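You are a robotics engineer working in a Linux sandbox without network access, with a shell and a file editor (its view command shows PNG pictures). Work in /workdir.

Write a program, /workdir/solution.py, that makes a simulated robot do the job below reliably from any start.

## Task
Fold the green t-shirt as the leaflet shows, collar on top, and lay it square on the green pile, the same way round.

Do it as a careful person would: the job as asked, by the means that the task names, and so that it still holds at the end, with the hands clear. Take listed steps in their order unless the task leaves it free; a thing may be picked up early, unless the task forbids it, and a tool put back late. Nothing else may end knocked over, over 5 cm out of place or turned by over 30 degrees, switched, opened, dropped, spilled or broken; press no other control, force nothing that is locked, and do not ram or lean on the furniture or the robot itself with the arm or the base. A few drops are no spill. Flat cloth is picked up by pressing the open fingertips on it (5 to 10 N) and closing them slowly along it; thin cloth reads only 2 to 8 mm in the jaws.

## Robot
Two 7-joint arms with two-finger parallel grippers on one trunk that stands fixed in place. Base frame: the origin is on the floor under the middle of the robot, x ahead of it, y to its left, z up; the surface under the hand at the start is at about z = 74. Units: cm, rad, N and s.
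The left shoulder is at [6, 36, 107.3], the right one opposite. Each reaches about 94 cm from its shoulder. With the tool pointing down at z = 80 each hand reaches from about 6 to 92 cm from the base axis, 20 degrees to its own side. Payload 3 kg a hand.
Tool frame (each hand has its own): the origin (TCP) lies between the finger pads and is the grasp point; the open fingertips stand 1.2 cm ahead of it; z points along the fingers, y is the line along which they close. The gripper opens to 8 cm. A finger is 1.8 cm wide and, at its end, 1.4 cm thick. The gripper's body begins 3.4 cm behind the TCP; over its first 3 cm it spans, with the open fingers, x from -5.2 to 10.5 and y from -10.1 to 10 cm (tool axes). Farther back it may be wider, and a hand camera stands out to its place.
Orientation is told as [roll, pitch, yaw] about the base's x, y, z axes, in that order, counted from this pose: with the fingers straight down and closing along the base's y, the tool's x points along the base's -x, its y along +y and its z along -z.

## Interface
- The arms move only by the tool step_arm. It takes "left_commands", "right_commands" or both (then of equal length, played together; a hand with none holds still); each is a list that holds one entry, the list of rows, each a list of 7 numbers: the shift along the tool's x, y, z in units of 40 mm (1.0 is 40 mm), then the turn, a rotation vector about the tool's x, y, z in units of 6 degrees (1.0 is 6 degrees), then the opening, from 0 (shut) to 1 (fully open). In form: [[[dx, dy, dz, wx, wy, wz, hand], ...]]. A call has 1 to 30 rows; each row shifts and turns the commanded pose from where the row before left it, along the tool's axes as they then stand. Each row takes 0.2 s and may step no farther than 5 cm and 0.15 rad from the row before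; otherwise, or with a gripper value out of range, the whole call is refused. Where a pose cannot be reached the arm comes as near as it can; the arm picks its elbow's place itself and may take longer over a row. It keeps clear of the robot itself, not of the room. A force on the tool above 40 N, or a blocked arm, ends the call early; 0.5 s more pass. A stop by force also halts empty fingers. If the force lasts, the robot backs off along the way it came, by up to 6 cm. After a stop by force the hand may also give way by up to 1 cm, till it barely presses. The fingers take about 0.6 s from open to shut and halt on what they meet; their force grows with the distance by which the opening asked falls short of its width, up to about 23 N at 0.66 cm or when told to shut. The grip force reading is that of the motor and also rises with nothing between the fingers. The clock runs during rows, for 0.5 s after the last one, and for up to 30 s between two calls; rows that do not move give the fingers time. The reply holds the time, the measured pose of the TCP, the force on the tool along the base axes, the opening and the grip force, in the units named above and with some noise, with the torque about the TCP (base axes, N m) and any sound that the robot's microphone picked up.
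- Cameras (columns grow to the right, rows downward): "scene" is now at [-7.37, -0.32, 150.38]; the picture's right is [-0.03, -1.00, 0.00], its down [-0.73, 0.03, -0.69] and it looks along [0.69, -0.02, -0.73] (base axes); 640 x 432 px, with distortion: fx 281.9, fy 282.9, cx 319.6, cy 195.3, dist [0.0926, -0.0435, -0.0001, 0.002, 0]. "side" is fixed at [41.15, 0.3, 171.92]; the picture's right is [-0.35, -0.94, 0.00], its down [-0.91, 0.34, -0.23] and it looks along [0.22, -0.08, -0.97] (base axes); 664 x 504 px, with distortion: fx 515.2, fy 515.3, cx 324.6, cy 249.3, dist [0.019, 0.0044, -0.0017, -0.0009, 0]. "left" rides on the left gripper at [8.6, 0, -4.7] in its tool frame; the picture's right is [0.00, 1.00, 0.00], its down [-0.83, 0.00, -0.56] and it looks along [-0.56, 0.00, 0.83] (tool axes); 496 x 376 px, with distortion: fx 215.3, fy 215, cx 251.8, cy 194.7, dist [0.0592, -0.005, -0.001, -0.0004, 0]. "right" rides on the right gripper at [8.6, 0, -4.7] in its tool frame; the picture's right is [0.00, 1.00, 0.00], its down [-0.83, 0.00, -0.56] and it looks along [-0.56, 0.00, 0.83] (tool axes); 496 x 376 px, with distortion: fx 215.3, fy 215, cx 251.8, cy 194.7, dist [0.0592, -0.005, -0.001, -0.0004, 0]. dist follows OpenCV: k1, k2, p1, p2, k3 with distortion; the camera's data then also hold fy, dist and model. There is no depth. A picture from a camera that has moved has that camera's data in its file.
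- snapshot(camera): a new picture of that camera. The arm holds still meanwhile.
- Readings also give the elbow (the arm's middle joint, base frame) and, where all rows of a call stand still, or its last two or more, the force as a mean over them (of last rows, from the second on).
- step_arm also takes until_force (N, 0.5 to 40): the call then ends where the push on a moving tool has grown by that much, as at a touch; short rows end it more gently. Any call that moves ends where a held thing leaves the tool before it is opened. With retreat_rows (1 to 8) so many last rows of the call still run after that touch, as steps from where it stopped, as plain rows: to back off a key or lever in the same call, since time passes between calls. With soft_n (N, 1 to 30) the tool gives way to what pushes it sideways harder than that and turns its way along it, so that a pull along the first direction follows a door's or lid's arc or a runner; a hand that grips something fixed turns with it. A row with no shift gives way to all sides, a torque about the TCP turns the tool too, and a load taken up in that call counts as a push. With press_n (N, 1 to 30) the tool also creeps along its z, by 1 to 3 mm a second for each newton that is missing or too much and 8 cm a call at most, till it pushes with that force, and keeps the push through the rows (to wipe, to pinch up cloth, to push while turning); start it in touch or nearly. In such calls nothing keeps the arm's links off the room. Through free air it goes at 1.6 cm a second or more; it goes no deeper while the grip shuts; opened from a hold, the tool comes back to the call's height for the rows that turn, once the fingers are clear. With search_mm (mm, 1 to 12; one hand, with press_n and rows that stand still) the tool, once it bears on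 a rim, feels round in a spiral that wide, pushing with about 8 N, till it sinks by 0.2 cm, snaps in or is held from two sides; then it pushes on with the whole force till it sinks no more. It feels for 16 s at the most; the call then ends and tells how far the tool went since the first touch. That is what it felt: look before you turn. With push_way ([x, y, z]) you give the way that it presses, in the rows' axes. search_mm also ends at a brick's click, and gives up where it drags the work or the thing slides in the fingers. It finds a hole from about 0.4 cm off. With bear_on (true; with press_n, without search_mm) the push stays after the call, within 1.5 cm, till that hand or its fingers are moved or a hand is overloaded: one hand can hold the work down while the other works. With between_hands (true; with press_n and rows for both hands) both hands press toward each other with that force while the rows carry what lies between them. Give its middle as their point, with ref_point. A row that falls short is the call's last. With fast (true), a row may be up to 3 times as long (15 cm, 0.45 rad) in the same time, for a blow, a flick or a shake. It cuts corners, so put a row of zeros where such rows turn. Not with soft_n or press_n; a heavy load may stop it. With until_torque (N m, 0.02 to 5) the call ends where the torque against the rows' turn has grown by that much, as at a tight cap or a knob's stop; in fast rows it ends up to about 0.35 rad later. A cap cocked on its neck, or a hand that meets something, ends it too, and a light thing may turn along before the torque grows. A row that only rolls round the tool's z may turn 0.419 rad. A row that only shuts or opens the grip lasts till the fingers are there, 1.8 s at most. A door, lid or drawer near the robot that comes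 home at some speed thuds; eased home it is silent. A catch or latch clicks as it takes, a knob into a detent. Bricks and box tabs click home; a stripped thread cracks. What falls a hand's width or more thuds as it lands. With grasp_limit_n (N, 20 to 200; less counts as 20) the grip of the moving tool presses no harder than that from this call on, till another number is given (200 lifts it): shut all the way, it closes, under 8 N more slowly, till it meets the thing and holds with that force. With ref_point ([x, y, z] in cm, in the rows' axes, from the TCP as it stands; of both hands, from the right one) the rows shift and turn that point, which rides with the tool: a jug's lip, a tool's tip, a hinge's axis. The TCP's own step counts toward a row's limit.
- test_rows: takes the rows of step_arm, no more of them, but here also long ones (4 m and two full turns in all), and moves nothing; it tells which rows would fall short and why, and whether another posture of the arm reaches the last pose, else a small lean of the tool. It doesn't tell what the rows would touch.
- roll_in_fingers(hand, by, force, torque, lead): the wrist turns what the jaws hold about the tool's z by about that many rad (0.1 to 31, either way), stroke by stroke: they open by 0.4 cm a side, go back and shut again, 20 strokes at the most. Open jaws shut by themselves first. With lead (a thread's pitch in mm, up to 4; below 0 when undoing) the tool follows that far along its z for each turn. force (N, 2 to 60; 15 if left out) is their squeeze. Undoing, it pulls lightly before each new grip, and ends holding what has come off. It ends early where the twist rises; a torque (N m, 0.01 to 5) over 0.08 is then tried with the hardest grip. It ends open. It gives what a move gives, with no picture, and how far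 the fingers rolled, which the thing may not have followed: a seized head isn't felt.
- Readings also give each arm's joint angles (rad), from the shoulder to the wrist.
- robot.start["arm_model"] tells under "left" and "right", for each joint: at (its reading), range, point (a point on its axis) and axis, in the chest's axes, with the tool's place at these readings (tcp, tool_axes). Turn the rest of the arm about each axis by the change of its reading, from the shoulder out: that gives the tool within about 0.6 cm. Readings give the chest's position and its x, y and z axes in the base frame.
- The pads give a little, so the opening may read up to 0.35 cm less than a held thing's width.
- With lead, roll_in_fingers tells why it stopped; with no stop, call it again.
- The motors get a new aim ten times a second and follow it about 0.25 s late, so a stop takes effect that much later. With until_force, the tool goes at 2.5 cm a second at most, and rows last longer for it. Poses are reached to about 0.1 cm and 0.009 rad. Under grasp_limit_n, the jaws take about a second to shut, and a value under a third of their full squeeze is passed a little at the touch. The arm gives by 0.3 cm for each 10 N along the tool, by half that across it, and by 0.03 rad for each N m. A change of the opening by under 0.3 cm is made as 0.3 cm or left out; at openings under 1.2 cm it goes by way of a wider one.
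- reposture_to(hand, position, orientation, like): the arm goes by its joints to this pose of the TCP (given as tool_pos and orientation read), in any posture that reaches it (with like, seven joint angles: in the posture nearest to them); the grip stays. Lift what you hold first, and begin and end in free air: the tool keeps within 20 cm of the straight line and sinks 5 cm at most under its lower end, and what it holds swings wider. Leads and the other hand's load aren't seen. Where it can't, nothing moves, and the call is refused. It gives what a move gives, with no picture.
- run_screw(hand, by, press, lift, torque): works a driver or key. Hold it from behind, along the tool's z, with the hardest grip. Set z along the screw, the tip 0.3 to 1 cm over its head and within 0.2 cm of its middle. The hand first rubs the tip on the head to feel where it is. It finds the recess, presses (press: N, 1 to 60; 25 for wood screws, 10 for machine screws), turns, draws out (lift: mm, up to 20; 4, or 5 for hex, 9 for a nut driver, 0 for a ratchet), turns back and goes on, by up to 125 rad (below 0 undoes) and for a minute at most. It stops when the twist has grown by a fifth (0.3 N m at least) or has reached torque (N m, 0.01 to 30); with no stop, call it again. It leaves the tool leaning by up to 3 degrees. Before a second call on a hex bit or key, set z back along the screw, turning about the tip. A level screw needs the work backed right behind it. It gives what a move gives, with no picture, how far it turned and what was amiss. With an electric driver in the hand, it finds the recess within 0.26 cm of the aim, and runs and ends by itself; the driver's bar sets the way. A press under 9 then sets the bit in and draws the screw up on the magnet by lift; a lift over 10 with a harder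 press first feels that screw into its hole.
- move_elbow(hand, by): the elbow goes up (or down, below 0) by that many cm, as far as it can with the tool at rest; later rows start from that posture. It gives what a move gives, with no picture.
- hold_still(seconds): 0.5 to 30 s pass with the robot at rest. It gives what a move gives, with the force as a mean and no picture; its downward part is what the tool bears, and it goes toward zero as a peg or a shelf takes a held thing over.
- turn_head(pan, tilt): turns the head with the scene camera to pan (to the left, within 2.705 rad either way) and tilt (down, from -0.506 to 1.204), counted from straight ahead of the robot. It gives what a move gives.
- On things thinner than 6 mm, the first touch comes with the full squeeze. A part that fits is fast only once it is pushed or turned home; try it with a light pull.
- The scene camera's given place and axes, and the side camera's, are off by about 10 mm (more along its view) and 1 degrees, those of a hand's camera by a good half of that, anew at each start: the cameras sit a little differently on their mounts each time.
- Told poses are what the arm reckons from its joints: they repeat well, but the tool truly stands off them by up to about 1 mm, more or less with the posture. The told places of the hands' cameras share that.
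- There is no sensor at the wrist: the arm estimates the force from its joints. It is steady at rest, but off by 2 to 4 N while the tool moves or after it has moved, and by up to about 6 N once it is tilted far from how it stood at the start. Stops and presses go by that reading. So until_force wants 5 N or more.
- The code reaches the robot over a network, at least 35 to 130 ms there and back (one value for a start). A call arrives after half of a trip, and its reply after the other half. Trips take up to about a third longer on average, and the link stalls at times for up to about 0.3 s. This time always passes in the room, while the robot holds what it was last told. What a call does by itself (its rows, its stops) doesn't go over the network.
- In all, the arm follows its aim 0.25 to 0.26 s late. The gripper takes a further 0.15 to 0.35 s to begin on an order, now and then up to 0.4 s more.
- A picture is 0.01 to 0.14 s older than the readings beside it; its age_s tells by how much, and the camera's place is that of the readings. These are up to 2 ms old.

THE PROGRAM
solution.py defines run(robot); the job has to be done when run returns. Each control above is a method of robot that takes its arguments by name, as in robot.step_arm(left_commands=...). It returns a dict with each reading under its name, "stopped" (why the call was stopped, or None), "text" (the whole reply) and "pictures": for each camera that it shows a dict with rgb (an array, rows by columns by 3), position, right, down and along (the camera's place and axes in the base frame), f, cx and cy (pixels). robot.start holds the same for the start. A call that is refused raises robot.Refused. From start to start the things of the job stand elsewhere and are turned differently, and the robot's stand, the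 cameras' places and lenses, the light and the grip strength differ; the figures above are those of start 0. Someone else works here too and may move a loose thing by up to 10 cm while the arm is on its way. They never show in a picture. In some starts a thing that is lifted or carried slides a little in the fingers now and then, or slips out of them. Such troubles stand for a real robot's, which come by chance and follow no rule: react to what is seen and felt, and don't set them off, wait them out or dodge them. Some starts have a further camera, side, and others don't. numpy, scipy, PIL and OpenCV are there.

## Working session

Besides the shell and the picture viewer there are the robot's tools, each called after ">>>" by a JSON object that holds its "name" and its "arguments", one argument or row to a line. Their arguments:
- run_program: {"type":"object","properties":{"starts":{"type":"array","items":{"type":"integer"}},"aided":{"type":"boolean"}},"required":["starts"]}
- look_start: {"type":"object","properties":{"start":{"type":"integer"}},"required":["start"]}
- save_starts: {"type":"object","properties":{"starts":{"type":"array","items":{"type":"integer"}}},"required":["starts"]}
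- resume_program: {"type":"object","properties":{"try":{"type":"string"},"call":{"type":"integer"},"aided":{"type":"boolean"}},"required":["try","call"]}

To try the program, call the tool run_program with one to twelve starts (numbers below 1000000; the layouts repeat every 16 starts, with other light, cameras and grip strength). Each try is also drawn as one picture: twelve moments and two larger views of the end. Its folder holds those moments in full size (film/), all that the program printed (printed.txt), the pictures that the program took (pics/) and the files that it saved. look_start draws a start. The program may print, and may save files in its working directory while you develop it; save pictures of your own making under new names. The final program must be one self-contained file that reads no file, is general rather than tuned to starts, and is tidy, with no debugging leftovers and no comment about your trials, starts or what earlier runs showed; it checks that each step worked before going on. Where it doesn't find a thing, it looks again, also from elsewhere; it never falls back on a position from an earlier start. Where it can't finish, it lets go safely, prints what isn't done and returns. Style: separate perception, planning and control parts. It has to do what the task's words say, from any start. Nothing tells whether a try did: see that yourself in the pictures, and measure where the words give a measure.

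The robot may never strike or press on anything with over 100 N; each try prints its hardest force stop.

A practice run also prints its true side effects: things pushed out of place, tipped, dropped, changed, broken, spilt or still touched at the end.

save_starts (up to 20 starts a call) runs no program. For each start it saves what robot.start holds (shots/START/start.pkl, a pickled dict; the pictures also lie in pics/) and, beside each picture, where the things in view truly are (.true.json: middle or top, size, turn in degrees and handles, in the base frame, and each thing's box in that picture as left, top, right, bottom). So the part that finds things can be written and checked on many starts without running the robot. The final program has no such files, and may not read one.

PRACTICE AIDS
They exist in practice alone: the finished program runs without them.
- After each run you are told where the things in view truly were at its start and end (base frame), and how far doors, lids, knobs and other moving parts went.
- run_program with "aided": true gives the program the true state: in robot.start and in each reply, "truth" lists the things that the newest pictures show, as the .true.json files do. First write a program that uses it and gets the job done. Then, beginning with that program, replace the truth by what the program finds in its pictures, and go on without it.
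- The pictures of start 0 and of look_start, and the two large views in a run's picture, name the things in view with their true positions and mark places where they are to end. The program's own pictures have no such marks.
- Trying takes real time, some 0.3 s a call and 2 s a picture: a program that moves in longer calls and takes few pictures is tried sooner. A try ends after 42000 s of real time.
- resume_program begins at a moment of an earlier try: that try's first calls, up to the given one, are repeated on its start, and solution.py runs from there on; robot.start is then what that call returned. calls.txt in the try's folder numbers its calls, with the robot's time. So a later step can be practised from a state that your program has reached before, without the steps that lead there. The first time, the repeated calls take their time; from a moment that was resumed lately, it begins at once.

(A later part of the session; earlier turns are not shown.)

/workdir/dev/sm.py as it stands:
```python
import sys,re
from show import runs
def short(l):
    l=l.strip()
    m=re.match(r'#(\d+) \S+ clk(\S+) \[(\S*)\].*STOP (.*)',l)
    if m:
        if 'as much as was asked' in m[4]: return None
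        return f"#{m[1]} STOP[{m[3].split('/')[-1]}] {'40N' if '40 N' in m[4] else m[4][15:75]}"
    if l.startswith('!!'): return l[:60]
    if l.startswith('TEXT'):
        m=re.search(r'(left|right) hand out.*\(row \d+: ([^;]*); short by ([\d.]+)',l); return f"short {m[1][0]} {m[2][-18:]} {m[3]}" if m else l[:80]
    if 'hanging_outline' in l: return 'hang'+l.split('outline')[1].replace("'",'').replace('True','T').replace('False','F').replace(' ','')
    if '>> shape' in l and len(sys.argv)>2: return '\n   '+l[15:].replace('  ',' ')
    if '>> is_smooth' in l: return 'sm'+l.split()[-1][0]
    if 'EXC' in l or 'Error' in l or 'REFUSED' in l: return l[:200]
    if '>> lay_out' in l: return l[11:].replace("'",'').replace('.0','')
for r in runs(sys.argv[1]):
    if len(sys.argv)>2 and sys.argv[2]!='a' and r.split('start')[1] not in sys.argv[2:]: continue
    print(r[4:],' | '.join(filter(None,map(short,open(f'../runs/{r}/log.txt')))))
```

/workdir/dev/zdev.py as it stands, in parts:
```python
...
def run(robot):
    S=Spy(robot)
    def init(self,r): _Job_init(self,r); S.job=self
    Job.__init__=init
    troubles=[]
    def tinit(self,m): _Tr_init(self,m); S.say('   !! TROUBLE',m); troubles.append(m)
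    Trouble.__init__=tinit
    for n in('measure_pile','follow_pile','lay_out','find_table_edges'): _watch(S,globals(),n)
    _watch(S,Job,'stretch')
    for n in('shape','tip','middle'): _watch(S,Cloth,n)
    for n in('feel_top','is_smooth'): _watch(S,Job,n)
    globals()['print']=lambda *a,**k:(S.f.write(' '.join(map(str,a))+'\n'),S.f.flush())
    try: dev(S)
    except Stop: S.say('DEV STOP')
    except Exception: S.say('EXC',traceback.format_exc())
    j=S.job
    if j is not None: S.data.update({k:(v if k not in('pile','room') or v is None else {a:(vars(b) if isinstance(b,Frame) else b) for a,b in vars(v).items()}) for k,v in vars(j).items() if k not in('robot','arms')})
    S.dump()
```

>>> {"name": "run_program", "arguments": {
  "starts": [1,2,3,5,6,7,8,9,11,12,13,15],
  "aided": true
}}

```text
start 1: the program crashed; ended at 110 s after 68 calls; force stops 0; side effects: spare tee on the floor; picture: runs/020_start1/film.png
truly, at the start (base frame, cm): green t-shirt middle [70.0, 15.3, 76.8], its own corners (two of the hem, then the upper outer ends) [[70.2, 8.8, 74.2], [77.7, 14.1, 74.2], [79.3, 17.9, 74.1], [63.5, 8.6, 74.1]], the middle of its top edge [68.9, 25.5, 74.2], 21% lying open; folded green t-shirt middle [66.6, -20.5, 77.1], turned -93.0 degrees; folded green t-shirt middle [67.6, -21.7, 75.0], turned -95.0 degrees
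truly, at the end (base frame, cm): green t-shirt middle [34.0, 24.2, 2.2], its own corners (two of the hem, then the upper outer ends) [[41.4, 34.5, 0.6], [32.7, 20.5, 0.1], [40.1, 29.2, 0.1], [26.6, 21.0, 0.2]], the middle of its top edge [38.5, 32.0, 3.0], 22% lying open; folded green t-shirt middle [66.6, -20.5, 77.1], turned -93.0 degrees; folded green t-shirt middle [67.6, -21.7, 75.0], turned -95.0 degrees
Traceback (most recent call last):
  File "solution.py", line 1326, in run
    S.dump()
    ~~~~~~^^
  File "solution.py", line 1268, in dump
    def dump(s): pickle.dump(s.pics,open('pics.pkl','wb')); pickle.dump(s.data,open('data.pkl','wb'))
                                                            ~~~~~~~~~~~^^^^^^^^^^^^^^^^^^^^^^^^^^^^^^
_pickle.PicklingError: Can't pickle <class '<run_path>.Pile'>: import of module '<run_path>' failed

start 2: the program crashed; ended at 231 s after 127 calls; force stops 1, the hardest at 40 N; side effects: none; picture: runs/020_start2/film.png
truly, at the start (base frame, cm): green t-shirt middle [52.1, 21.4, 76.8], its own corners (two of the hem, then the upper outer ends) [[49.1, 15.6, 74.2], [58.3, 16.7, 74.2], [61.5, 19.2, 74.1], [43.2, 18.7, 74.1]], the middle of its top edge [56.0, 30.8, 74.2], 20% lying open; folded green t-shirt middle [42.7, -4.1, 77.1], turned -84.0 degrees; folded green t-shirt middle [44.1, -4.4, 75.0], turned -87.0 degrees
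truly, at the end (base frame, cm): green t-shirt middle [40.9, -3.9, 79.4], its own corners (two of the hem, then the upper outer ends) [[49.6, 1.0, 78.8], [50.8, -11.9, 78.7], [45.2, 0.4, 80.1], [45.3, -2.5, 79.0]], the middle of its top edge [52.5, -3.8, 78.3], 29% lying open; folded green t-shirt middle [42.9, -4.3, 77.1], turned -86.0 degrees; folded green t-shirt middle [44.5, -3.9, 75.0], turned -87.0 degrees
Traceback (most recent call last):
  File "solution.py", line 1326, in run
    S.dump()
    ~~~~~~^^
  File "solution.py", line 1268, in dump
    def dump(s): pickle.dump(s.pics,open('pics.pkl','wb')); pickle.dump(s.data,open('data.pkl','wb'))
                                                            ~~~~~~~~~~~^^^^^^^^^^^^^^^^^^^^^^^^^^^^^^
_pickle.PicklingError: Can't pickle <class '<run_path>.Pile'>: import of module '<run_path>' failed

start 3: the program crashed; ended at 269 s after 152 calls; force stops 0; side effects: spare tee on the floor; picture: runs/020_start3/film.png
truly, at the start (base frame, cm): green t-shirt middle [68.4, 25.9, 76.8], its own corners (two of the hem, then the upper outer ends) [[64.9, 20.3, 74.2], [74.1, 20.6, 74.2], [77.6, 22.7, 74.1], [59.3, 24.0, 74.1]], the middle of its top edge [73.2, 34.8, 74.2], 21% lying open; folded green t-shirt middle [59.6, -4.9, 77.1], turned -107.0 degrees; folded green t-shirt middle [60.2, -5.9, 75.0], turned -110.0 degrees; t-shirt leaflet middle [91.8, 11.0, 87.3], turned -80.0 degrees
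truly, at the end (base frame, cm): green t-shirt middle [35.6, 8.5, 1.9], its own corners (two of the hem, then the upper outer ends) [[37.9, 26.0, 2.0], [39.0, 2.0, 4.1], [40.7, -8.9, 0.3], [40.6, 27.4, 0.5]], the middle of its top edge [35.8, 5.0, 0.2], 27% lying open; folded green t-shirt middle [60.1, -5.4, 77.1], turned -110.0 degrees; folded green t-shirt middle [61.0, -6.1, 75.0], turned -110.0 degrees
Traceback (most recent call last):
  File "solution.py", line 1326, in run
    S.dump()
    ~~~~~~^^
  File "solution.py", line 1268, in dump
    def dump(s): pickle.dump(s.pics,open('pics.pkl','wb')); pickle.dump(s.data,open('data.pkl','wb'))
                                                            ~~~~~~~~~~~^^^^^^^^^^^^^^^^^^^^^^^^^^^^^^
_pickle.PicklingError: Can't pickle <class '<run_path>.Pile'>: import of module '<run_path>' failed

start 5: the program crashed; ended at 251 s after 137 calls; force stops 1, the hardest at 40 N; side effects: none; picture: runs/020_start5/film.png
truly, at the start (base frame, cm): green t-shirt middle [44.9, 14.8, 76.8], its own corners (two of the hem, then the upper outer ends) [[44.8, 8.3, 74.2], [52.5, 13.2, 74.2], [54.4, 16.8, 74.1], [38.1, 8.5, 74.1]], the middle of its top edge [44.5, 25.0, 74.2], 21% lying open; folded green t-shirt middle [35.5, -25.5, 77.1], turned -83.0 degrees; folded green t-shirt middle [36.9, -25.8, 75.0], turned -86.0 degrees
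truly, at the end (base frame, cm): green t-shirt middle [36.1, -25.7, 79.5], its own corners (two of the hem, then the upper outer ends) [[48.1, -19.0, 78.8], [47.6, -33.1, 78.9], [35.8, -29.4, 79.6], [39.9, -21.4, 80.1]], the middle of its top edge [46.1, -25.0, 78.9], 27% lying open; folded green t-shirt middle [38.3, -25.7, 77.1], turned -85.0 degrees; folded green t-shirt middle [39.7, -25.1, 75.0], turned -85.0 degrees
Traceback (most recent call last):
  File "solution.py", line 1326, in run
    S.dump()
    ~~~~~~^^
  File "solution.py", line 1268, in dump
    def dump(s): pickle.dump(s.pics,open('pics.pkl','wb')); pickle.dump(s.data,open('data.pkl','wb'))
                                                            ~~~~~~~~~~~^^^^^^^^^^^^^^^^^^^^^^^^^^^^^^
_pickle.PicklingError: Can't pickle <class '<run_path>.Pile'>: import of module '<run_path>' failed

start 6: the program crashed; ended at 235 s after 120 calls; force stops 0; side effects: none; picture: runs/020_start6/film.png
truly, at the start (base frame, cm): green t-shirt middle [49.8, 7.7, 76.8], its own corners (two of the hem, then the upper outer ends) [[48.2, 1.3, 74.2], [56.9, 4.5, 74.2], [59.5, 7.6, 74.1], [41.7, 3.0, 74.1]], the middle of its top edge [51.5, 17.7, 74.2], 20% lying open; t-shirt leaflet middle [81.3, 3.4, 87.3], turned -88.0 degrees; folded green t-shirt middle [51.1, -32.0, 77.1], turned -91.0 degrees; folded green t-shirt middle [52.1, -33.0, 75.0], turned -94.0 degrees
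truly, at the end (base frame, cm): green t-shirt middle [49.1, -31.1, 79.4], its own corners (two of the hem, then the upper outer ends) [[58.0, -25.9, 78.9], [57.0, -37.7, 79.0], [52.8, -26.0, 80.1], [53.9, -30.4, 79.0]], the middle of its top edge [60.8, -31.7, 78.3], 28% lying open; folded green t-shirt middle [51.1, -32.0, 77.1], turned -91.0 degrees; folded green t-shirt middle [52.1, -33.0, 75.0], turned -94.0 degrees
Traceback (most recent call last):
  File "solution.py", line 1326, in run
    S.dump()
    ~~~~~~^^
  File "solution.py", line 1268, in dump
    def dump(s): pickle.dump(s.pics,open('pics.pkl','wb')); pickle.dump(s.data,open('data.pkl','wb'))
                                                            ~~~~~~~~~~~^^^^^^^^^^^^^^^^^^^^^^^^^^^^^^
_pickle.PicklingError: Can't pickle <class '<run_path>.Pile'>: import of module '<run_path>' failed

start 7: the program crashed; ended at 253 s after 138 calls; force stops 0; side effects: none; picture: runs/020_start7/film.png
truly, at the start (base frame, cm): green t-shirt middle [58.2, 27.1, 76.8], its own corners (two of the hem, then the upper outer ends) [[54.3, 21.8, 74.2], [63.5, 21.5, 74.2], [67.1, 23.4, 74.1], [48.9, 25.8, 74.1]], the middle of its top edge [63.5, 35.8, 74.2], 20% lying open; folded green t-shirt middle [50.5, -7.4, 77.1], turned -76.0 degrees; folded green t-shirt middle [51.9, -7.3, 75.0], turned -79.0 degrees
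truly, at the end (base frame, cm): green t-shirt middle [48.1, -8.0, 79.6], its own corners (two of the hem, then the upper outer ends) [[56.5, -2.8, 79.0], [59.0, -14.6, 79.2], [48.0, -12.8, 79.2], [53.3, -2.2, 79.2]], the middle of its top edge [59.2, -5.7, 78.3], 28% lying open; folded green t-shirt middle [50.9, -8.0, 77.1], turned -79.0 degrees; folded green t-shirt middle [52.4, -7.0, 75.0], turned -79.0 degrees
Traceback (most recent call last):
  File "solution.py", line 1326, in run
    S.dump()
    ~~~~~~^^
  File "solution.py", line 1268, in dump
    def dump(s): pickle.dump(s.pics,open('pics.pkl','wb')); pickle.dump(s.data,open('data.pkl','wb'))
                                                            ~~~~~~~~~~~^^^^^^^^^^^^^^^^^^^^^^^^^^^^^^
_pickle.PicklingError: Can't pickle <class '<run_path>.Pile'>: import of module '<run_path>' failed

start 8: the program crashed; ended at 284 s after 160 calls; force stops 1, the hardest at 40 N; side effects: none; picture: runs/020_start8/film.png
truly, at the start (base frame, cm): green t-shirt middle [46.2, 5.5, 76.8], its own corners (two of the hem, then the upper outer ends) [[45.8, -1.0, 74.2], [53.7, 3.7, 74.2], [55.7, 7.3, 74.1], [39.1, -0.6, 74.1]], the middle of its top edge [46.0, 15.7, 74.2], 20% lying open; t-shirt leaflet middle [73.3, 6.6, 87.3], turned -84.0 degrees; folded green t-shirt middle [43.1, -35.2, 77.1], turned -106.0 degrees; folded green t-shirt middle [43.7, -36.3, 75.0], turned -109.0 degrees
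truly, at the end (base frame, cm): green t-shirt middle [40.5, -33.7, 79.5], its own corners (two of the hem, then the upper outer ends) [[51.2, -31.5, 79.0], [49.2, -40.6, 78.9], [40.3, -34.7, 80.1], [43.5, -28.8, 79.1]], the middle of its top edge [51.5, -36.4, 78.3], 28% lying open; folded green t-shirt middle [42.8, -35.3, 77.1], turned -103.0 degrees; folded green t-shirt middle [42.8, -36.4, 75.0], turned -106.0 degrees
Traceback (most recent call last):
  File "solution.py", line 1326, in run
    S.dump()
    ~~~~~~^^
  File "solution.py", line 1268, in dump
    def dump(s): pickle.dump(s.pics,open('pics.pkl','wb')); pickle.dump(s.data,open('data.pkl','wb'))
                                                            ~~~~~~~~~~~^^^^^^^^^^^^^^^^^^^^^^^^^^^^^^
_pickle.PicklingError: Can't pickle <class '<run_path>.Pile'>: import of module '<run_path>' failed

start 9: the program crashed; ended at 237 s after 126 calls; force stops 1, the hardest at 40 N; side effects: none; picture: runs/020_start9/film.png
truly, at the start (base frame, cm): green t-shirt middle [53.7, 4.2, 76.8], its own corners (two of the hem, then the upper outer ends) [[52.0, -2.1, 74.2], [60.7, 0.9, 74.2], [63.4, 3.9, 74.1], [45.5, -0.3, 74.1]], the middle of its top edge [55.6, 14.2, 74.2], 20% lying open; folded green t-shirt middle [48.3, -39.0, 77.1], turned -108.0 degrees; folded green t-shirt middle [48.9, -39.9, 75.0], turned -111.0 degrees; t-shirt leaflet middle [86.3, -2.8, 87.3], turned -108.0 degrees
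truly, at the end (base frame, cm): green t-shirt middle [46.3, -37.3, 79.5], its own corners (two of the hem, then the upper outer ends) [[56.3, -33.9, 79.2], [53.8, -45.3, 78.6], [51.5, -41.9, 79.6], [50.6, -40.8, 79.4]], the middle of its top edge [57.2, -40.3, 78.3], 29% lying open; folded green t-shirt middle [48.4, -38.2, 77.1], turned -106.0 degrees; folded green t-shirt middle [49.2, -39.2, 75.0], turned -108.0 degrees
Traceback (most recent call last):
  File "solution.py", line 1326, in run
    S.dump()
    ~~~~~~^^
  File "solution.py", line 1268, in dump
    def dump(s): pickle.dump(s.pics,open('pics.pkl','wb')); pickle.dump(s.data,open('data.pkl','wb'))
                                                            ~~~~~~~~~~~^^^^^^^^^^^^^^^^^^^^^^^^^^^^^^
_pickle.PicklingError: Can't pickle <class '<run_path>.Pile'>: import of module '<run_path>' failed

start 11: the program crashed; ended at 345 s after 200 calls; force stops 0; side effects: spare tee is still touched; picture: runs/020_start11/film.png
truly, at the start (base frame, cm): green t-shirt middle [42.3, 25.7, 76.8], its own corners (two of the hem, then the upper outer ends) [[39.9, 19.6, 74.2], [48.9, 21.6, 74.2], [51.9, 24.3, 74.1], [33.7, 22.1, 74.1]], the middle of its top edge [45.3, 35.4, 74.2], 20% lying open; folded green t-shirt middle [36.9, -5.8, 77.1], turned -106.0 degrees; folded green t-shirt middle [37.6, -6.9, 75.0], turned -109.0 degrees; t-shirt leaflet middle [74.8, 20.5, 87.3], turned -81.0 degrees
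truly, at the end (base frame, cm): green t-shirt middle [28.0, 8.4, 74.4], its own corners (two of the hem, then the upper outer ends) [[47.9, 1.2, 75.4], [48.9, 17.0, 74.2], [19.3, 18.2, 74.3], [22.2, -4.8, 74.1]], the middle of its top edge [18.2, 5.4, 65.2], 50% lying open; folded green t-shirt middle [36.6, -6.0, 77.1], turned -110.0 degrees; folded green t-shirt middle [36.9, -6.5, 75.0], turned -109.0 degrees
Traceback (most recent call last):
  File "solution.py", line 1326, in run
    S.dump()
    ~~~~~~^^
  File "solution.py", line 1268, in dump
    def dump(s): pickle.dump(s.pics,open('pics.pkl','wb')); pickle.dump(s.data,open('data.pkl','wb'))
                                                            ~~~~~~~~~~~^^^^^^^^^^^^^^^^^^^^^^^^^^^^^^
_pickle.PicklingError: Can't pickle <class '<run_path>.Pile'>: import of module '<run_path>' failed

start 12: the program ran to its end; ended at 65 s after 43 calls; force stops 0; side effects: none; picture: runs/020_start12/film.png
truly, at the start (base frame, cm): green t-shirt middle [59.8, -1.0, 76.8], its own corners (two of the hem, then the upper outer ends) [[58.3, -7.4, 74.2], [66.9, -4.2, 74.2], [69.5, -1.0, 74.1], [51.8, -5.8, 74.1]], the middle of its top edge [61.4, 9.0, 74.2], 21% lying open; folded green t-shirt middle [52.3, -27.9, 77.1], turned -73.0 degrees; folded green t-shirt middle [53.7, -27.8, 75.0], turned -76.0 degrees; t-shirt leaflet middle [86.7, 3.7, 87.3], turned -79.0 degrees
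truly, at the end (base frame, cm): green t-shirt middle [59.8, -1.0, 76.8], its own corners (two of the hem, then the upper outer ends) [[58.3, -7.4, 74.2], [66.9, -4.2, 74.2], [69.5, -1.0, 74.1], [51.8, -5.8, 74.1]], the middle of its top edge [61.4, 9.0, 74.2], 21% lying open; folded green t-shirt middle [52.3, -27.9, 77.1], turned -73.0 degrees; folded green t-shirt middle [53.7, -27.8, 75.0], turned -76.0 degrees

start 13: the program crashed; ended at 100 s after 59 calls; force stops 0; side effects: none; picture: runs/020_start13/film.png
truly, at the start (base frame, cm): green t-shirt middle [46.5, -10.2, 76.8], its own corners (two of the hem, then the upper outer ends) [[46.8, -16.7, 74.2], [54.2, -11.2, 74.2], [55.8, -7.5, 74.1], [40.1, -17.0, 74.1]], the middle of its top edge [45.3, -0.1, 74.2], 20% lying open; t-shirt leaflet middle [71.8, -23.1, 87.3], turned -92.0 degrees; folded green t-shirt middle [42.4, -44.5, 77.1], turned -89.0 degrees; folded green t-shirt middle [43.5, -45.3, 75.0], turned -92.0 degrees
truly, at the end (base frame, cm): green t-shirt middle [42.3, -5.9, 77.7], its own corners (two of the hem, then the upper outer ends) [[43.3, -14.5, 74.2], [38.0, -11.5, 74.6], [39.5, -10.9, 77.7], [41.6, -2.4, 74.1]], the middle of its top edge [47.8, -10.0, 74.2], 15% lying open; folded green t-shirt middle [42.4, -44.5, 77.1], turned -89.0 degrees; folded green t-shirt middle [43.5, -45.3, 75.0], turned -92.0 degrees
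Traceback (most recent call last):
  File "solution.py", line 1326, in run
    S.dump()
    ~~~~~~^^
  File "solution.py", line 1268, in dump
    def dump(s): pickle.dump(s.pics,open('pics.pkl','wb')); pickle.dump(s.data,open('data.pkl','wb'))
                                                            ~~~~~~~~~~~^^^^^^^^^^^^^^^^^^^^^^^^^^^^^^
_pickle.PicklingError: Can't pickle <class '<run_path>.Pile'>: import of module '<run_path>' failed

start 15: the program crashed; ended at 104 s after 60 calls; force stops 1, the hardest at 40 N; side effects: none; picture: runs/020_start15/film.png
truly, at the start (base frame, cm): green t-shirt middle [59.3, -17.2, 76.8], its own corners (two of the hem, then the upper outer ends) [[56.7, -23.2, 74.2], [65.7, -21.6, 74.2], [68.8, -19.0, 74.1], [50.6, -20.4, 74.1]], the middle of its top edge [62.8, -7.6, 74.2], 20% lying open; folded green t-shirt middle [53.7, -43.9, 77.1], turned -108.0 degrees; folded green t-shirt middle [54.3, -44.9, 75.0], turned -110.0 degrees
truly, at the end (base frame, cm): green t-shirt middle [49.6, 19.7, 76.7], its own corners (two of the hem, then the upper outer ends) [[50.2, 10.6, 75.0], [56.9, 35.5, 74.5], [45.3, 27.0, 74.1], [50.9, 14.6, 80.6]], the middle of its top edge [51.2, 17.3, 76.3], 23% lying open; folded green t-shirt middle [53.7, -43.9, 77.1], turned -108.0 degrees; folded green t-shirt middle [54.3, -44.9, 75.0], turned -110.0 degrees
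Traceback (most recent call last):
  File "solution.py", line 1326, in run
    S.dump()
    ~~~~~~^^
  File "solution.py", line 1268, in dump
    def dump(s): pickle.dump(s.pics,open('pics.pkl','wb')); pickle.dump(s.data,open('data.pkl','wb'))
                                                            ~~~~~~~~~~~^^^^^^^^^^^^^^^^^^^^^^^^^^^^^^
_pickle.PicklingError: Can't pickle <class '<run_path>.Pile'>: import of module '<run_path>' failed
```

```bash
cd /workdir/dev; sed -i "s/if k not in('robot','arms')})/if k not in('robot','arms','first_sight')})/" zdev.py; python3 sm.py 020 | cut -c1-700; python3 ev.py 020; cat vp.py show.py
```

```text
start1 [[74, 10], [66.6, -20.4]] | hang(F,35,right) | !! TROUBLE the shirt is not to be seen
start2 #4 STOP[feel_top] 40N | [[67, 2], [43.5, -34]] | hang(T,33,None) | smT
start3 [[73, 8], [56.4, -27]] | hang(F,26,None) | hang(F,30,right) | hang(T,33,None) | hang(T,35,None) | !! TROUBLE the shirt is not to be seen
start5 #4 STOP[feel_top] 40N | [[61, 0], [41.3, -41]] | hang(F,29,right) | hang(T,33,None) | smT
start6 [[64, 0], [51, -32]] | hang(T,35,None) | smT
start7 [[67, 0], [56.5, -32.7]] | hang(F,25,right) | hang(T,31,None) | smT
start8 #4 STOP[feel_top] 40N | [[56, 0], [46.7, -36.1]] | hang(F,26,right) | hang(T,33,None) | smF | smF | smT
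start9 #4 STOP[feel_top] 40N | [[65, 4], [50.8, -31.4]] | hang(T,33,None) | smT
start11 [[59, 2], [46.1, -31.3]] | hang(F,22,None) | hang(F,33,left) | hang(T,34,None) | hang(F,37,None) | hang(F,32,left) | hang(T,33,None) | !! TROUBLE the shirt does not come to lie smooth and face do
start12 short l meet the other arm 1.0 | #19 REFUSED reposture_to [survey/fly] it found no way there; nothing moved | short l meet the other arm 2.7 | short l meet the other arm 0.7 | #40 REFUSED reposture_to [survey/fly] it found no way there; nothing moved | short l meet the other arm 1.5
start13 [[56, 0], [42.4, -40.6]] | #53 STOP[stretch] 20 (left hand): the held thing left the tool; the commanded  | !! TROUBLE the cloth is not between the fingers
start15 #4 STOP[feel_top] 40N | [[70, 6], [54.6, -27.4]] | #54 STOP[stretch] 22 (right hand): the held thing left the tool; the commanded | !! TROUBLE the cloth is not between the fingers
start2   packet [19.5, 17.4, 19.5, 18.4] top 3.8
start2 check_stack corners [[-11.2, -8.1], [8.0, -9.7], [9.2, 8.3], [-11.1, 9.7]] top 3.2 neck [ 9.5 -0.3] hem [[7.0, 4.7], [7.4, -8.3]] pile moved [  1.  -29.6] -3.0
start2  corners [[-11.3, -7.9], [8.2, -9.5], [9.3, 8.5], [-11.0, 9.9]] top 3.1 neck [ 9.6 -0.2] hem [[7.1, 4.8], [7.4, -8.1]] pile moved [ 0.2 -0.2] -2.0
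start5   packet [22.4, 17.3, 21.6, 18.5] top 4.2
start5 check_stack corners [[-11.3, -8.1], [7.2, -11.0], [9.9, 9.0], [-10.9, 9.3]] top 3.5 neck [ 7.9 -0.1] hem [[10.4, 5.8], [8.7, -8.3]] pile moved [  5.  -15.4] -3.0
start5  corners [[-11.3, -8.2], [7.5, -10.0], [9.8, 9.1], [-10.9, 9.3]] top 3.5 neck [7.8 0. ] hem [[10.3, 5.8], [8.6, -8.2]] pile moved [ 2.8 -0.2] -2.0
start6   packet [19.3, 18.5, 18.3, 18.8] top 4.1
start6 check_stack corners [[-11.3, -7.9], [9.4, -8.2], [8.4, 9.9], [-11.6, 9.7]] top 3.1 neck [9.7 0.5] hem [[6.8, 6.2], [6.0, -5.6]] pile moved [0. 0.] 0.0
start6  corners [[-11.3, -7.9], [9.4, -8.2], [8.4, 9.9], [-11.6, 9.7]] top 3.1 neck [9.7 0.5] hem [[6.8, 6.2], [6.0, -5.6]] pile moved [0. 0.] 0.0
start7   packet [19.4, 16.4, 19.8, 18.3] top 4.3
start7 check_stack corners [[-11.9, -7.9], [6.5, -9.0], [8.8, 8.3], [-11.5, 9.7]] top 4.2 neck [8.5 0.5] hem [[6.5, 3.9], [6.7, -8.1]] pile moved [  5.7 -25.1] -3.0
start7  corners [[-11.8, -8.0], [6.7, -8.7], [8.7, 8.3], [-11.6, 9.7]] top 4.4 neck [8.6 0.7] hem [[6.5, 4.0], [6.7, -8.0]] pile moved [ 0.4 -0.6] -3.0
start8   packet [20.5, 17.8, 20.3, 18.6] top 3.7
start8 check_stack corners [[-11.8, -8.2], [7.4, -8.8], [7.0, 10.9], [-11.2, 9.7]] top 3.6 neck [8.6 1. ] hem [[7.2, 5.7], [7.6, -3.7]] pile moved [ 3.8 -0.8] 1.0
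start8  corners [[-11.9, -8.0], [7.2, -8.9], [7.2, 10.7], [-11.1, 10.0]] top 3.6 neck [8.7 0.9] hem [[7.3, 5.6], [7.4, -3.7]] pile moved [-0.3 -0.1] 3.0
start9   packet [18.7, 16.0, 20.6, 18.8] top 3.7
start9 check_stack corners [[-11.6, -8.3], [8.7, -8.6], [7.2, 9.1], [-12.1, 8.7]] top 3.8 neck [9.  0.3] hem [[6.4, 6.2], [7.2, -5.4]] pile moved [2.  8.2] 3.0
start9  corners [[-11.7, -8.3], [8.8, -8.5], [8.0, 8.4], [-11.2, 9.6]] top 3.8 neck [9.  0.4] hem [[6.4, 6.3], [7.1, -5.3]] pile moved [0.1 0.8] 2.0
"""vp.py RUN start[,start] tagregex [cols] -> top views of the program's pictures"""
import sys,re
from show import *
exec(''.join(open(f'../src/{f}.py').read() for f in('a_head','b_per','c_plan')))
ims=[]
for r in runs(sys.argv[1]):
    if sys.argv[2]!='a' and r.split('start')[1] not in sys.argv[2].split(','): continue
    for k,p in enumerate(pics(r)):
        if not re.search(sys.argv[3],p['tag']+' '+p['cam']): continue
        if len(sys.argv)>6 and p['n']>int(sys.argv[6]): continue
        t=p['tee']; v=View(p,p['cam'],p['mount']); c=np.array(t['centre'][:2]); cell=float(sys.argv[5]) if len(sys.argv)>5 else .25
        H=(28,30) if cell>.12 else (17,17)
        if 'stretch' in p['tag']:
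            rd=p['reading']; x=rd['left_tool_pos'][0]; y=(rd['left_tool_pos'][1]+rd['right_tool_pos'][1])/2
            ch=Chart(v,(y-30,70),(y+30,126),x,cell,True); im=np.ascontiguousarray(ch.rgb.transpose(1,0,2)[::-1,::-1,::-1].astype(np.uint8)); px=lambda q:(int((y+30-q[1])/cell),int((126-q[2])/cell))
        else:
            ch=Chart(v,c-H,c+H,74.6 if t['centre'][2]<78.5 else 79.5,cell); im=np.ascontiguousarray(ch.rgb[::-1,::-1,::-1].astype(np.uint8)); px=lambda q:(int((c[1]+H[1]-q[1])/cell),int((c[0]+H[0]-q[0])/cell))
        for j,q in enumerate(t['own_corners']+[t['neck']]): cv2.putText(im,'0123n'[j],(px(q)[0]-4,px(q)[1]+4),0,.42,(255,0,255),1)
        ims.append(label(im,f"s{r.split('start')[1]} #{p['n']} {p['tag'].split('/')[-1 if 'see_' not in p['tag'].split('/')[-1] else -2][:12]}"))
cv2.imwrite('/tmp/a.png',grid(ims,int(sys.argv[4]) if len(sys.argv)>4 else 8))
import sys,glob
from viz import *
def pics(run):
    P=pickle.load(open(f'/workdir/runs/{run}/pics.pkl','rb'))
    for p in P: p['rgb']=cv2.imdecode(p['png'],1)[...,::-1]
    return P
def topc(p,c=None,half=(30,34),s=6,mark=True):
    t=p.get('tee'); c=t['centre'] if c is None else c
    im,px=top(p,c[0]-half[0],c[0]+half[0],c[1]-half[1],c[1]+half[1],s)
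    if mark and t:
        for q in t['own_corners']+[t['neck']]: cv2.circle(im,px(q),2,(0,0,255),-1)
    return im
def label(im,t): cv2.putText(im,t,(3,14),0,.45,(0,255,255),1); return im
def runs(n): return sorted((r.split('/')[-1] for r in glob.glob(f'/workdir/runs/{n}_*')),key=lambda r:int(r.split('start')[1].split('_')[0]))
def piletruth(r):
    i=int(r.split('start')[1].split('_')[0])%16
    T=json.load(open(f'/workdir/shots/{i}/pics/000_scene.true.json'))['things']
    return max([t for t in T if t['name'].startswith('folded')],key=lambda t:t['centre'][2])
```

```bash
cd /workdir/dev; python3 vp.py 020 1,3 'spread' 7 .28; sed -n '/#4[0-9] /,$p' ../runs/020_start1/log.txt | sed 's/ q\[[^]]*\]//g; s/spread\/hang_by_sleeves\///' | cut -c1-190 | head -50
```

```text
#40 947s clk60.6 [take_end/fly]  L[49.3,5.7,100.9] F[0.4,0.5,0.3] w7.83
#41 snap left [take_end] pic13
   >> tip [49.0, 11.0]
#42 954s clk62.6 [take_end/pinch_by_touch]  L[48.7,11.0,78.1] F[-0.7,1.0,0.9] w3.46
#43 1005s clk64.8 [take_end/pinch_by_touch]  L[48.8,11.0,75.4] F[-0.1,0.1,1.8] w3.46 STOP stopped in row 7 (left hand): the force on the tool changed by as much as was asked; the commanded p
#44 1108s clk67.4 [take_end/pinch_by_touch]  L[48.7,11.0,75.4] F[0.2,0.3,3.0] w0.27
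#45 1157s clk68.5 [take_end/pinch_by_touch]  L[48.6,11.0,80.4] F[0.0,-0.2,0.8] w0.27
#46 1235s clk70.9 [trail]  L[51.7,-4.1,130.0] F[-1.7,0.7,-0.4] w0.27
#47 1264s clk71.7 [trail]  L[51.8,-4.0,129.9] F[-2.1,0.8,0.1] w0.27
#48 1347s clk74.2 [trail]  L[51.9,30.0,100.0] F[-1.5,-1.5,0.1] w0.27
#49 1425s clk76.8 [take_end/fly]  R[49.8,2.1,100.9] F[0.0,-1.1,0.5] w7.94
#50 snap right [take_end] pic14
   >> tip [41.0, 6.0]
#51 1514s clk79.5 [take_end/pinch_by_touch]  R[41.0,6.0,78.1] F[-1.2,-1.5,0.7] w3.34
#52 1594s clk81.8 [take_end/pinch_by_touch]  R[41.0,6.1,75.7] F[0.7,-0.6,2.3] w3.38 STOP stopped in row 7 (right hand): the force on the tool changed by as much as was asked; the commanded p
#53 1634s clk83.1 [take_end/pinch_by_touch]  R[41.0,6.1,75.7] F[1.8,-1.4,2.3] w0.38
#54 1679s clk84.3 [take_end/pinch_by_touch]  R[41.0,6.0,80.6] F[-0.2,-0.6,-2.3] w0.38
#55 1747s clk86.4 [stretch]  L[51.8,23.9,117.9] F[0.0,-0.5,0.5] w0.27 R[52.1,-4.0,117.8] F[-0.5,-0.7,-1.2] w0.38
#56 1863s clk91.0 [stretch]  L[51.9,32.9,118.0] F[-0.6,-3.1,0.0] w0.27 R[52.1,-13.0,117.7] F[0.2,3.1,-1.7] w0.38 STOP stopped in row 20 (right hand): the force on the tool changed by as much
#57 snap scene [stretch] pic15
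   >> stretch hanging_outline(False,35,right)
#58 1995s clk95.6 [lay_from_top]  L[34.6,32.2,77.0] F[0.0,-3.3,-0.2] w0.27 R[34.6,-12.4,77.2] F[-0.1,1.5,-0.3] w0.38
#59 2033s clk96.8 [let_go]  R[34.6,-12.5,77.1] F[-0.7,-0.5,-0.4] w2.96
#60 2061s clk98.0 [let_go]  R[34.7,-12.3,86.1] F[-0.8,-1.1,-1.7] w2.96
#61 2104s clk99.7 [take_end/fly]  R[59.5,0.2,101.0] F[-0.5,-1.9,-0.9] w8.02
#62 snap right [take_end] pic16
   !! TROUBLE the shirt is not to be seen
fold_and_stack: the shirt is not to be seen
#63 2182s clk102.8 [set_down]  L[52.1,20.2,82.0] F[-0.9,-0.5,0.5] w0.27
#64 2222s clk104.1 [set_down/let_go]  L[52.1,20.2,82.0] F[-0.5,-0.4,0.5] w2.96 R[59.5,0.2,101.0] F[-0.8,0.5,-0.8] w3.0
#65 2246s clk105.3 [set_down/let_go]  L[52.0,20.1,90.9] F[-0.4,1.1,0.1] w2.96 R[59.6,0.3,110.0] F[0.2,-0.6,-1.0] w3.0
#66 2257s clk108.2 [set_down/clear_hands/fly]  L[42.0,54.1,108.1] F[-0.4,-0.2,0.2] w8.02 R[42.1,-53.9,108.3] F[0.4,-0.9,-0.8] w8.02
Not done: fold.
#67 2262s clk110.0 [fly]  R[63.8,-21.0,109.0] F[0.1,-1.1,-1.2] w8.02
#68 snap right [] pic17
```

View /tmp/a.png

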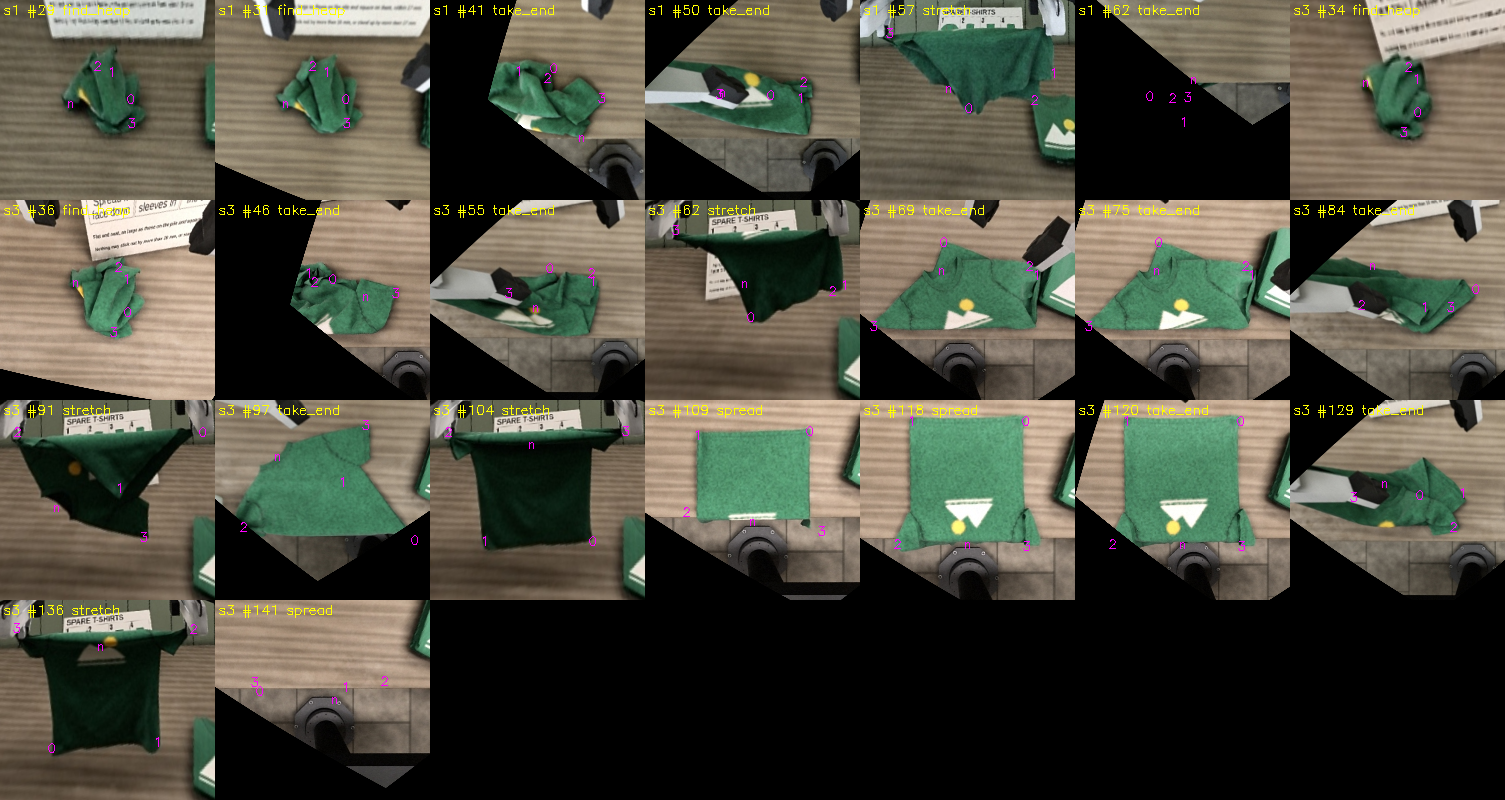

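```bash
cd /workdir/dev; for r in ../runs/016_* ../runs/020_*; do echo $(basename $r) $(grep -h -m1 "find_table_edges" $r/log.txt | cut -c23-) $(grep -h -m1 ">> lay_out" $r/log.txt| cut -c14-); done | sort -t t -k3 -n | tr -d "'"; python3 vp.py 020 11,13,15 'spread' 7 .28
```

```text
016_start0 [28.0, -75.5] [[69.0, 10.0], [48.5, -24.7]]
016_start1 [37.0, -55.5] [[74.0, 10.0], [64.7, -20.4]]
020_start1 [37.0, -55.5] [[74.0, 10.0], [66.6, -20.4]]
016_start2 [28.0, -54.5] [[66.0, 0.0], [53.5, -33.0]]
020_start2 [28.0, -54.5] [[67.0, 2.0], [43.5, -34.0]]
016_start3
020_start3 [38.5, -50.0] [[73.0, 8.0], [56.4, -27.0]]
016_start4 [28.0, -49.5] [[62.0, 2.0], [45.6, -33.3]]
016_start5 [18.0, -60.5] [[61.0, 0.0], [41.3, -41.0]]
020_start5 [18.0, -60.0] [[61.0, 0.0], [41.3, -41.0]]
020_start6 [22.5, -71.0] [[64.0, 0.0], [51.0, -32.0]]
016_start7 [27.5, -45.5] [[66.0, 2.0], [56.0, -30.7]]
020_start7 [28.0, -45.5] [[67.0, 0.0], [56.5, -32.7]]
016_start8 [18.5, -75.5] [[56.0, 0.0], [44.8, -35.5]]
020_start8 [18.5, -75.5] [[56.0, 0.0], [46.7, -36.1]]
020_start9 [28.0, -75.5] [[65.0, 4.0], [50.8, -31.4]]
016_start10 [33.5, -60.5] [[73.0, 8.0], [56.5, -26.7]]
016_start11 [18.0, -45.5] [[59.0, 2.0], [46.1, -31.4]]
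020_start11 [18.0, -46.0] [[59.0, 2.0], [46.1, -31.3]]
020_start12
016_start13 [18.5, -85.0] [[56.0, 0.0], [42.5, -40.7]]
020_start13 [18.5, -85.0] [[56.0, 0.0], [42.4, -40.6]]
016_start14 [33.0, -45.5] [[72.0, 10.0], [67.7, -24.5]]
020_start15 [27.0, -85.0] [[70.0, 6.0], [54.6, -27.4]]
```

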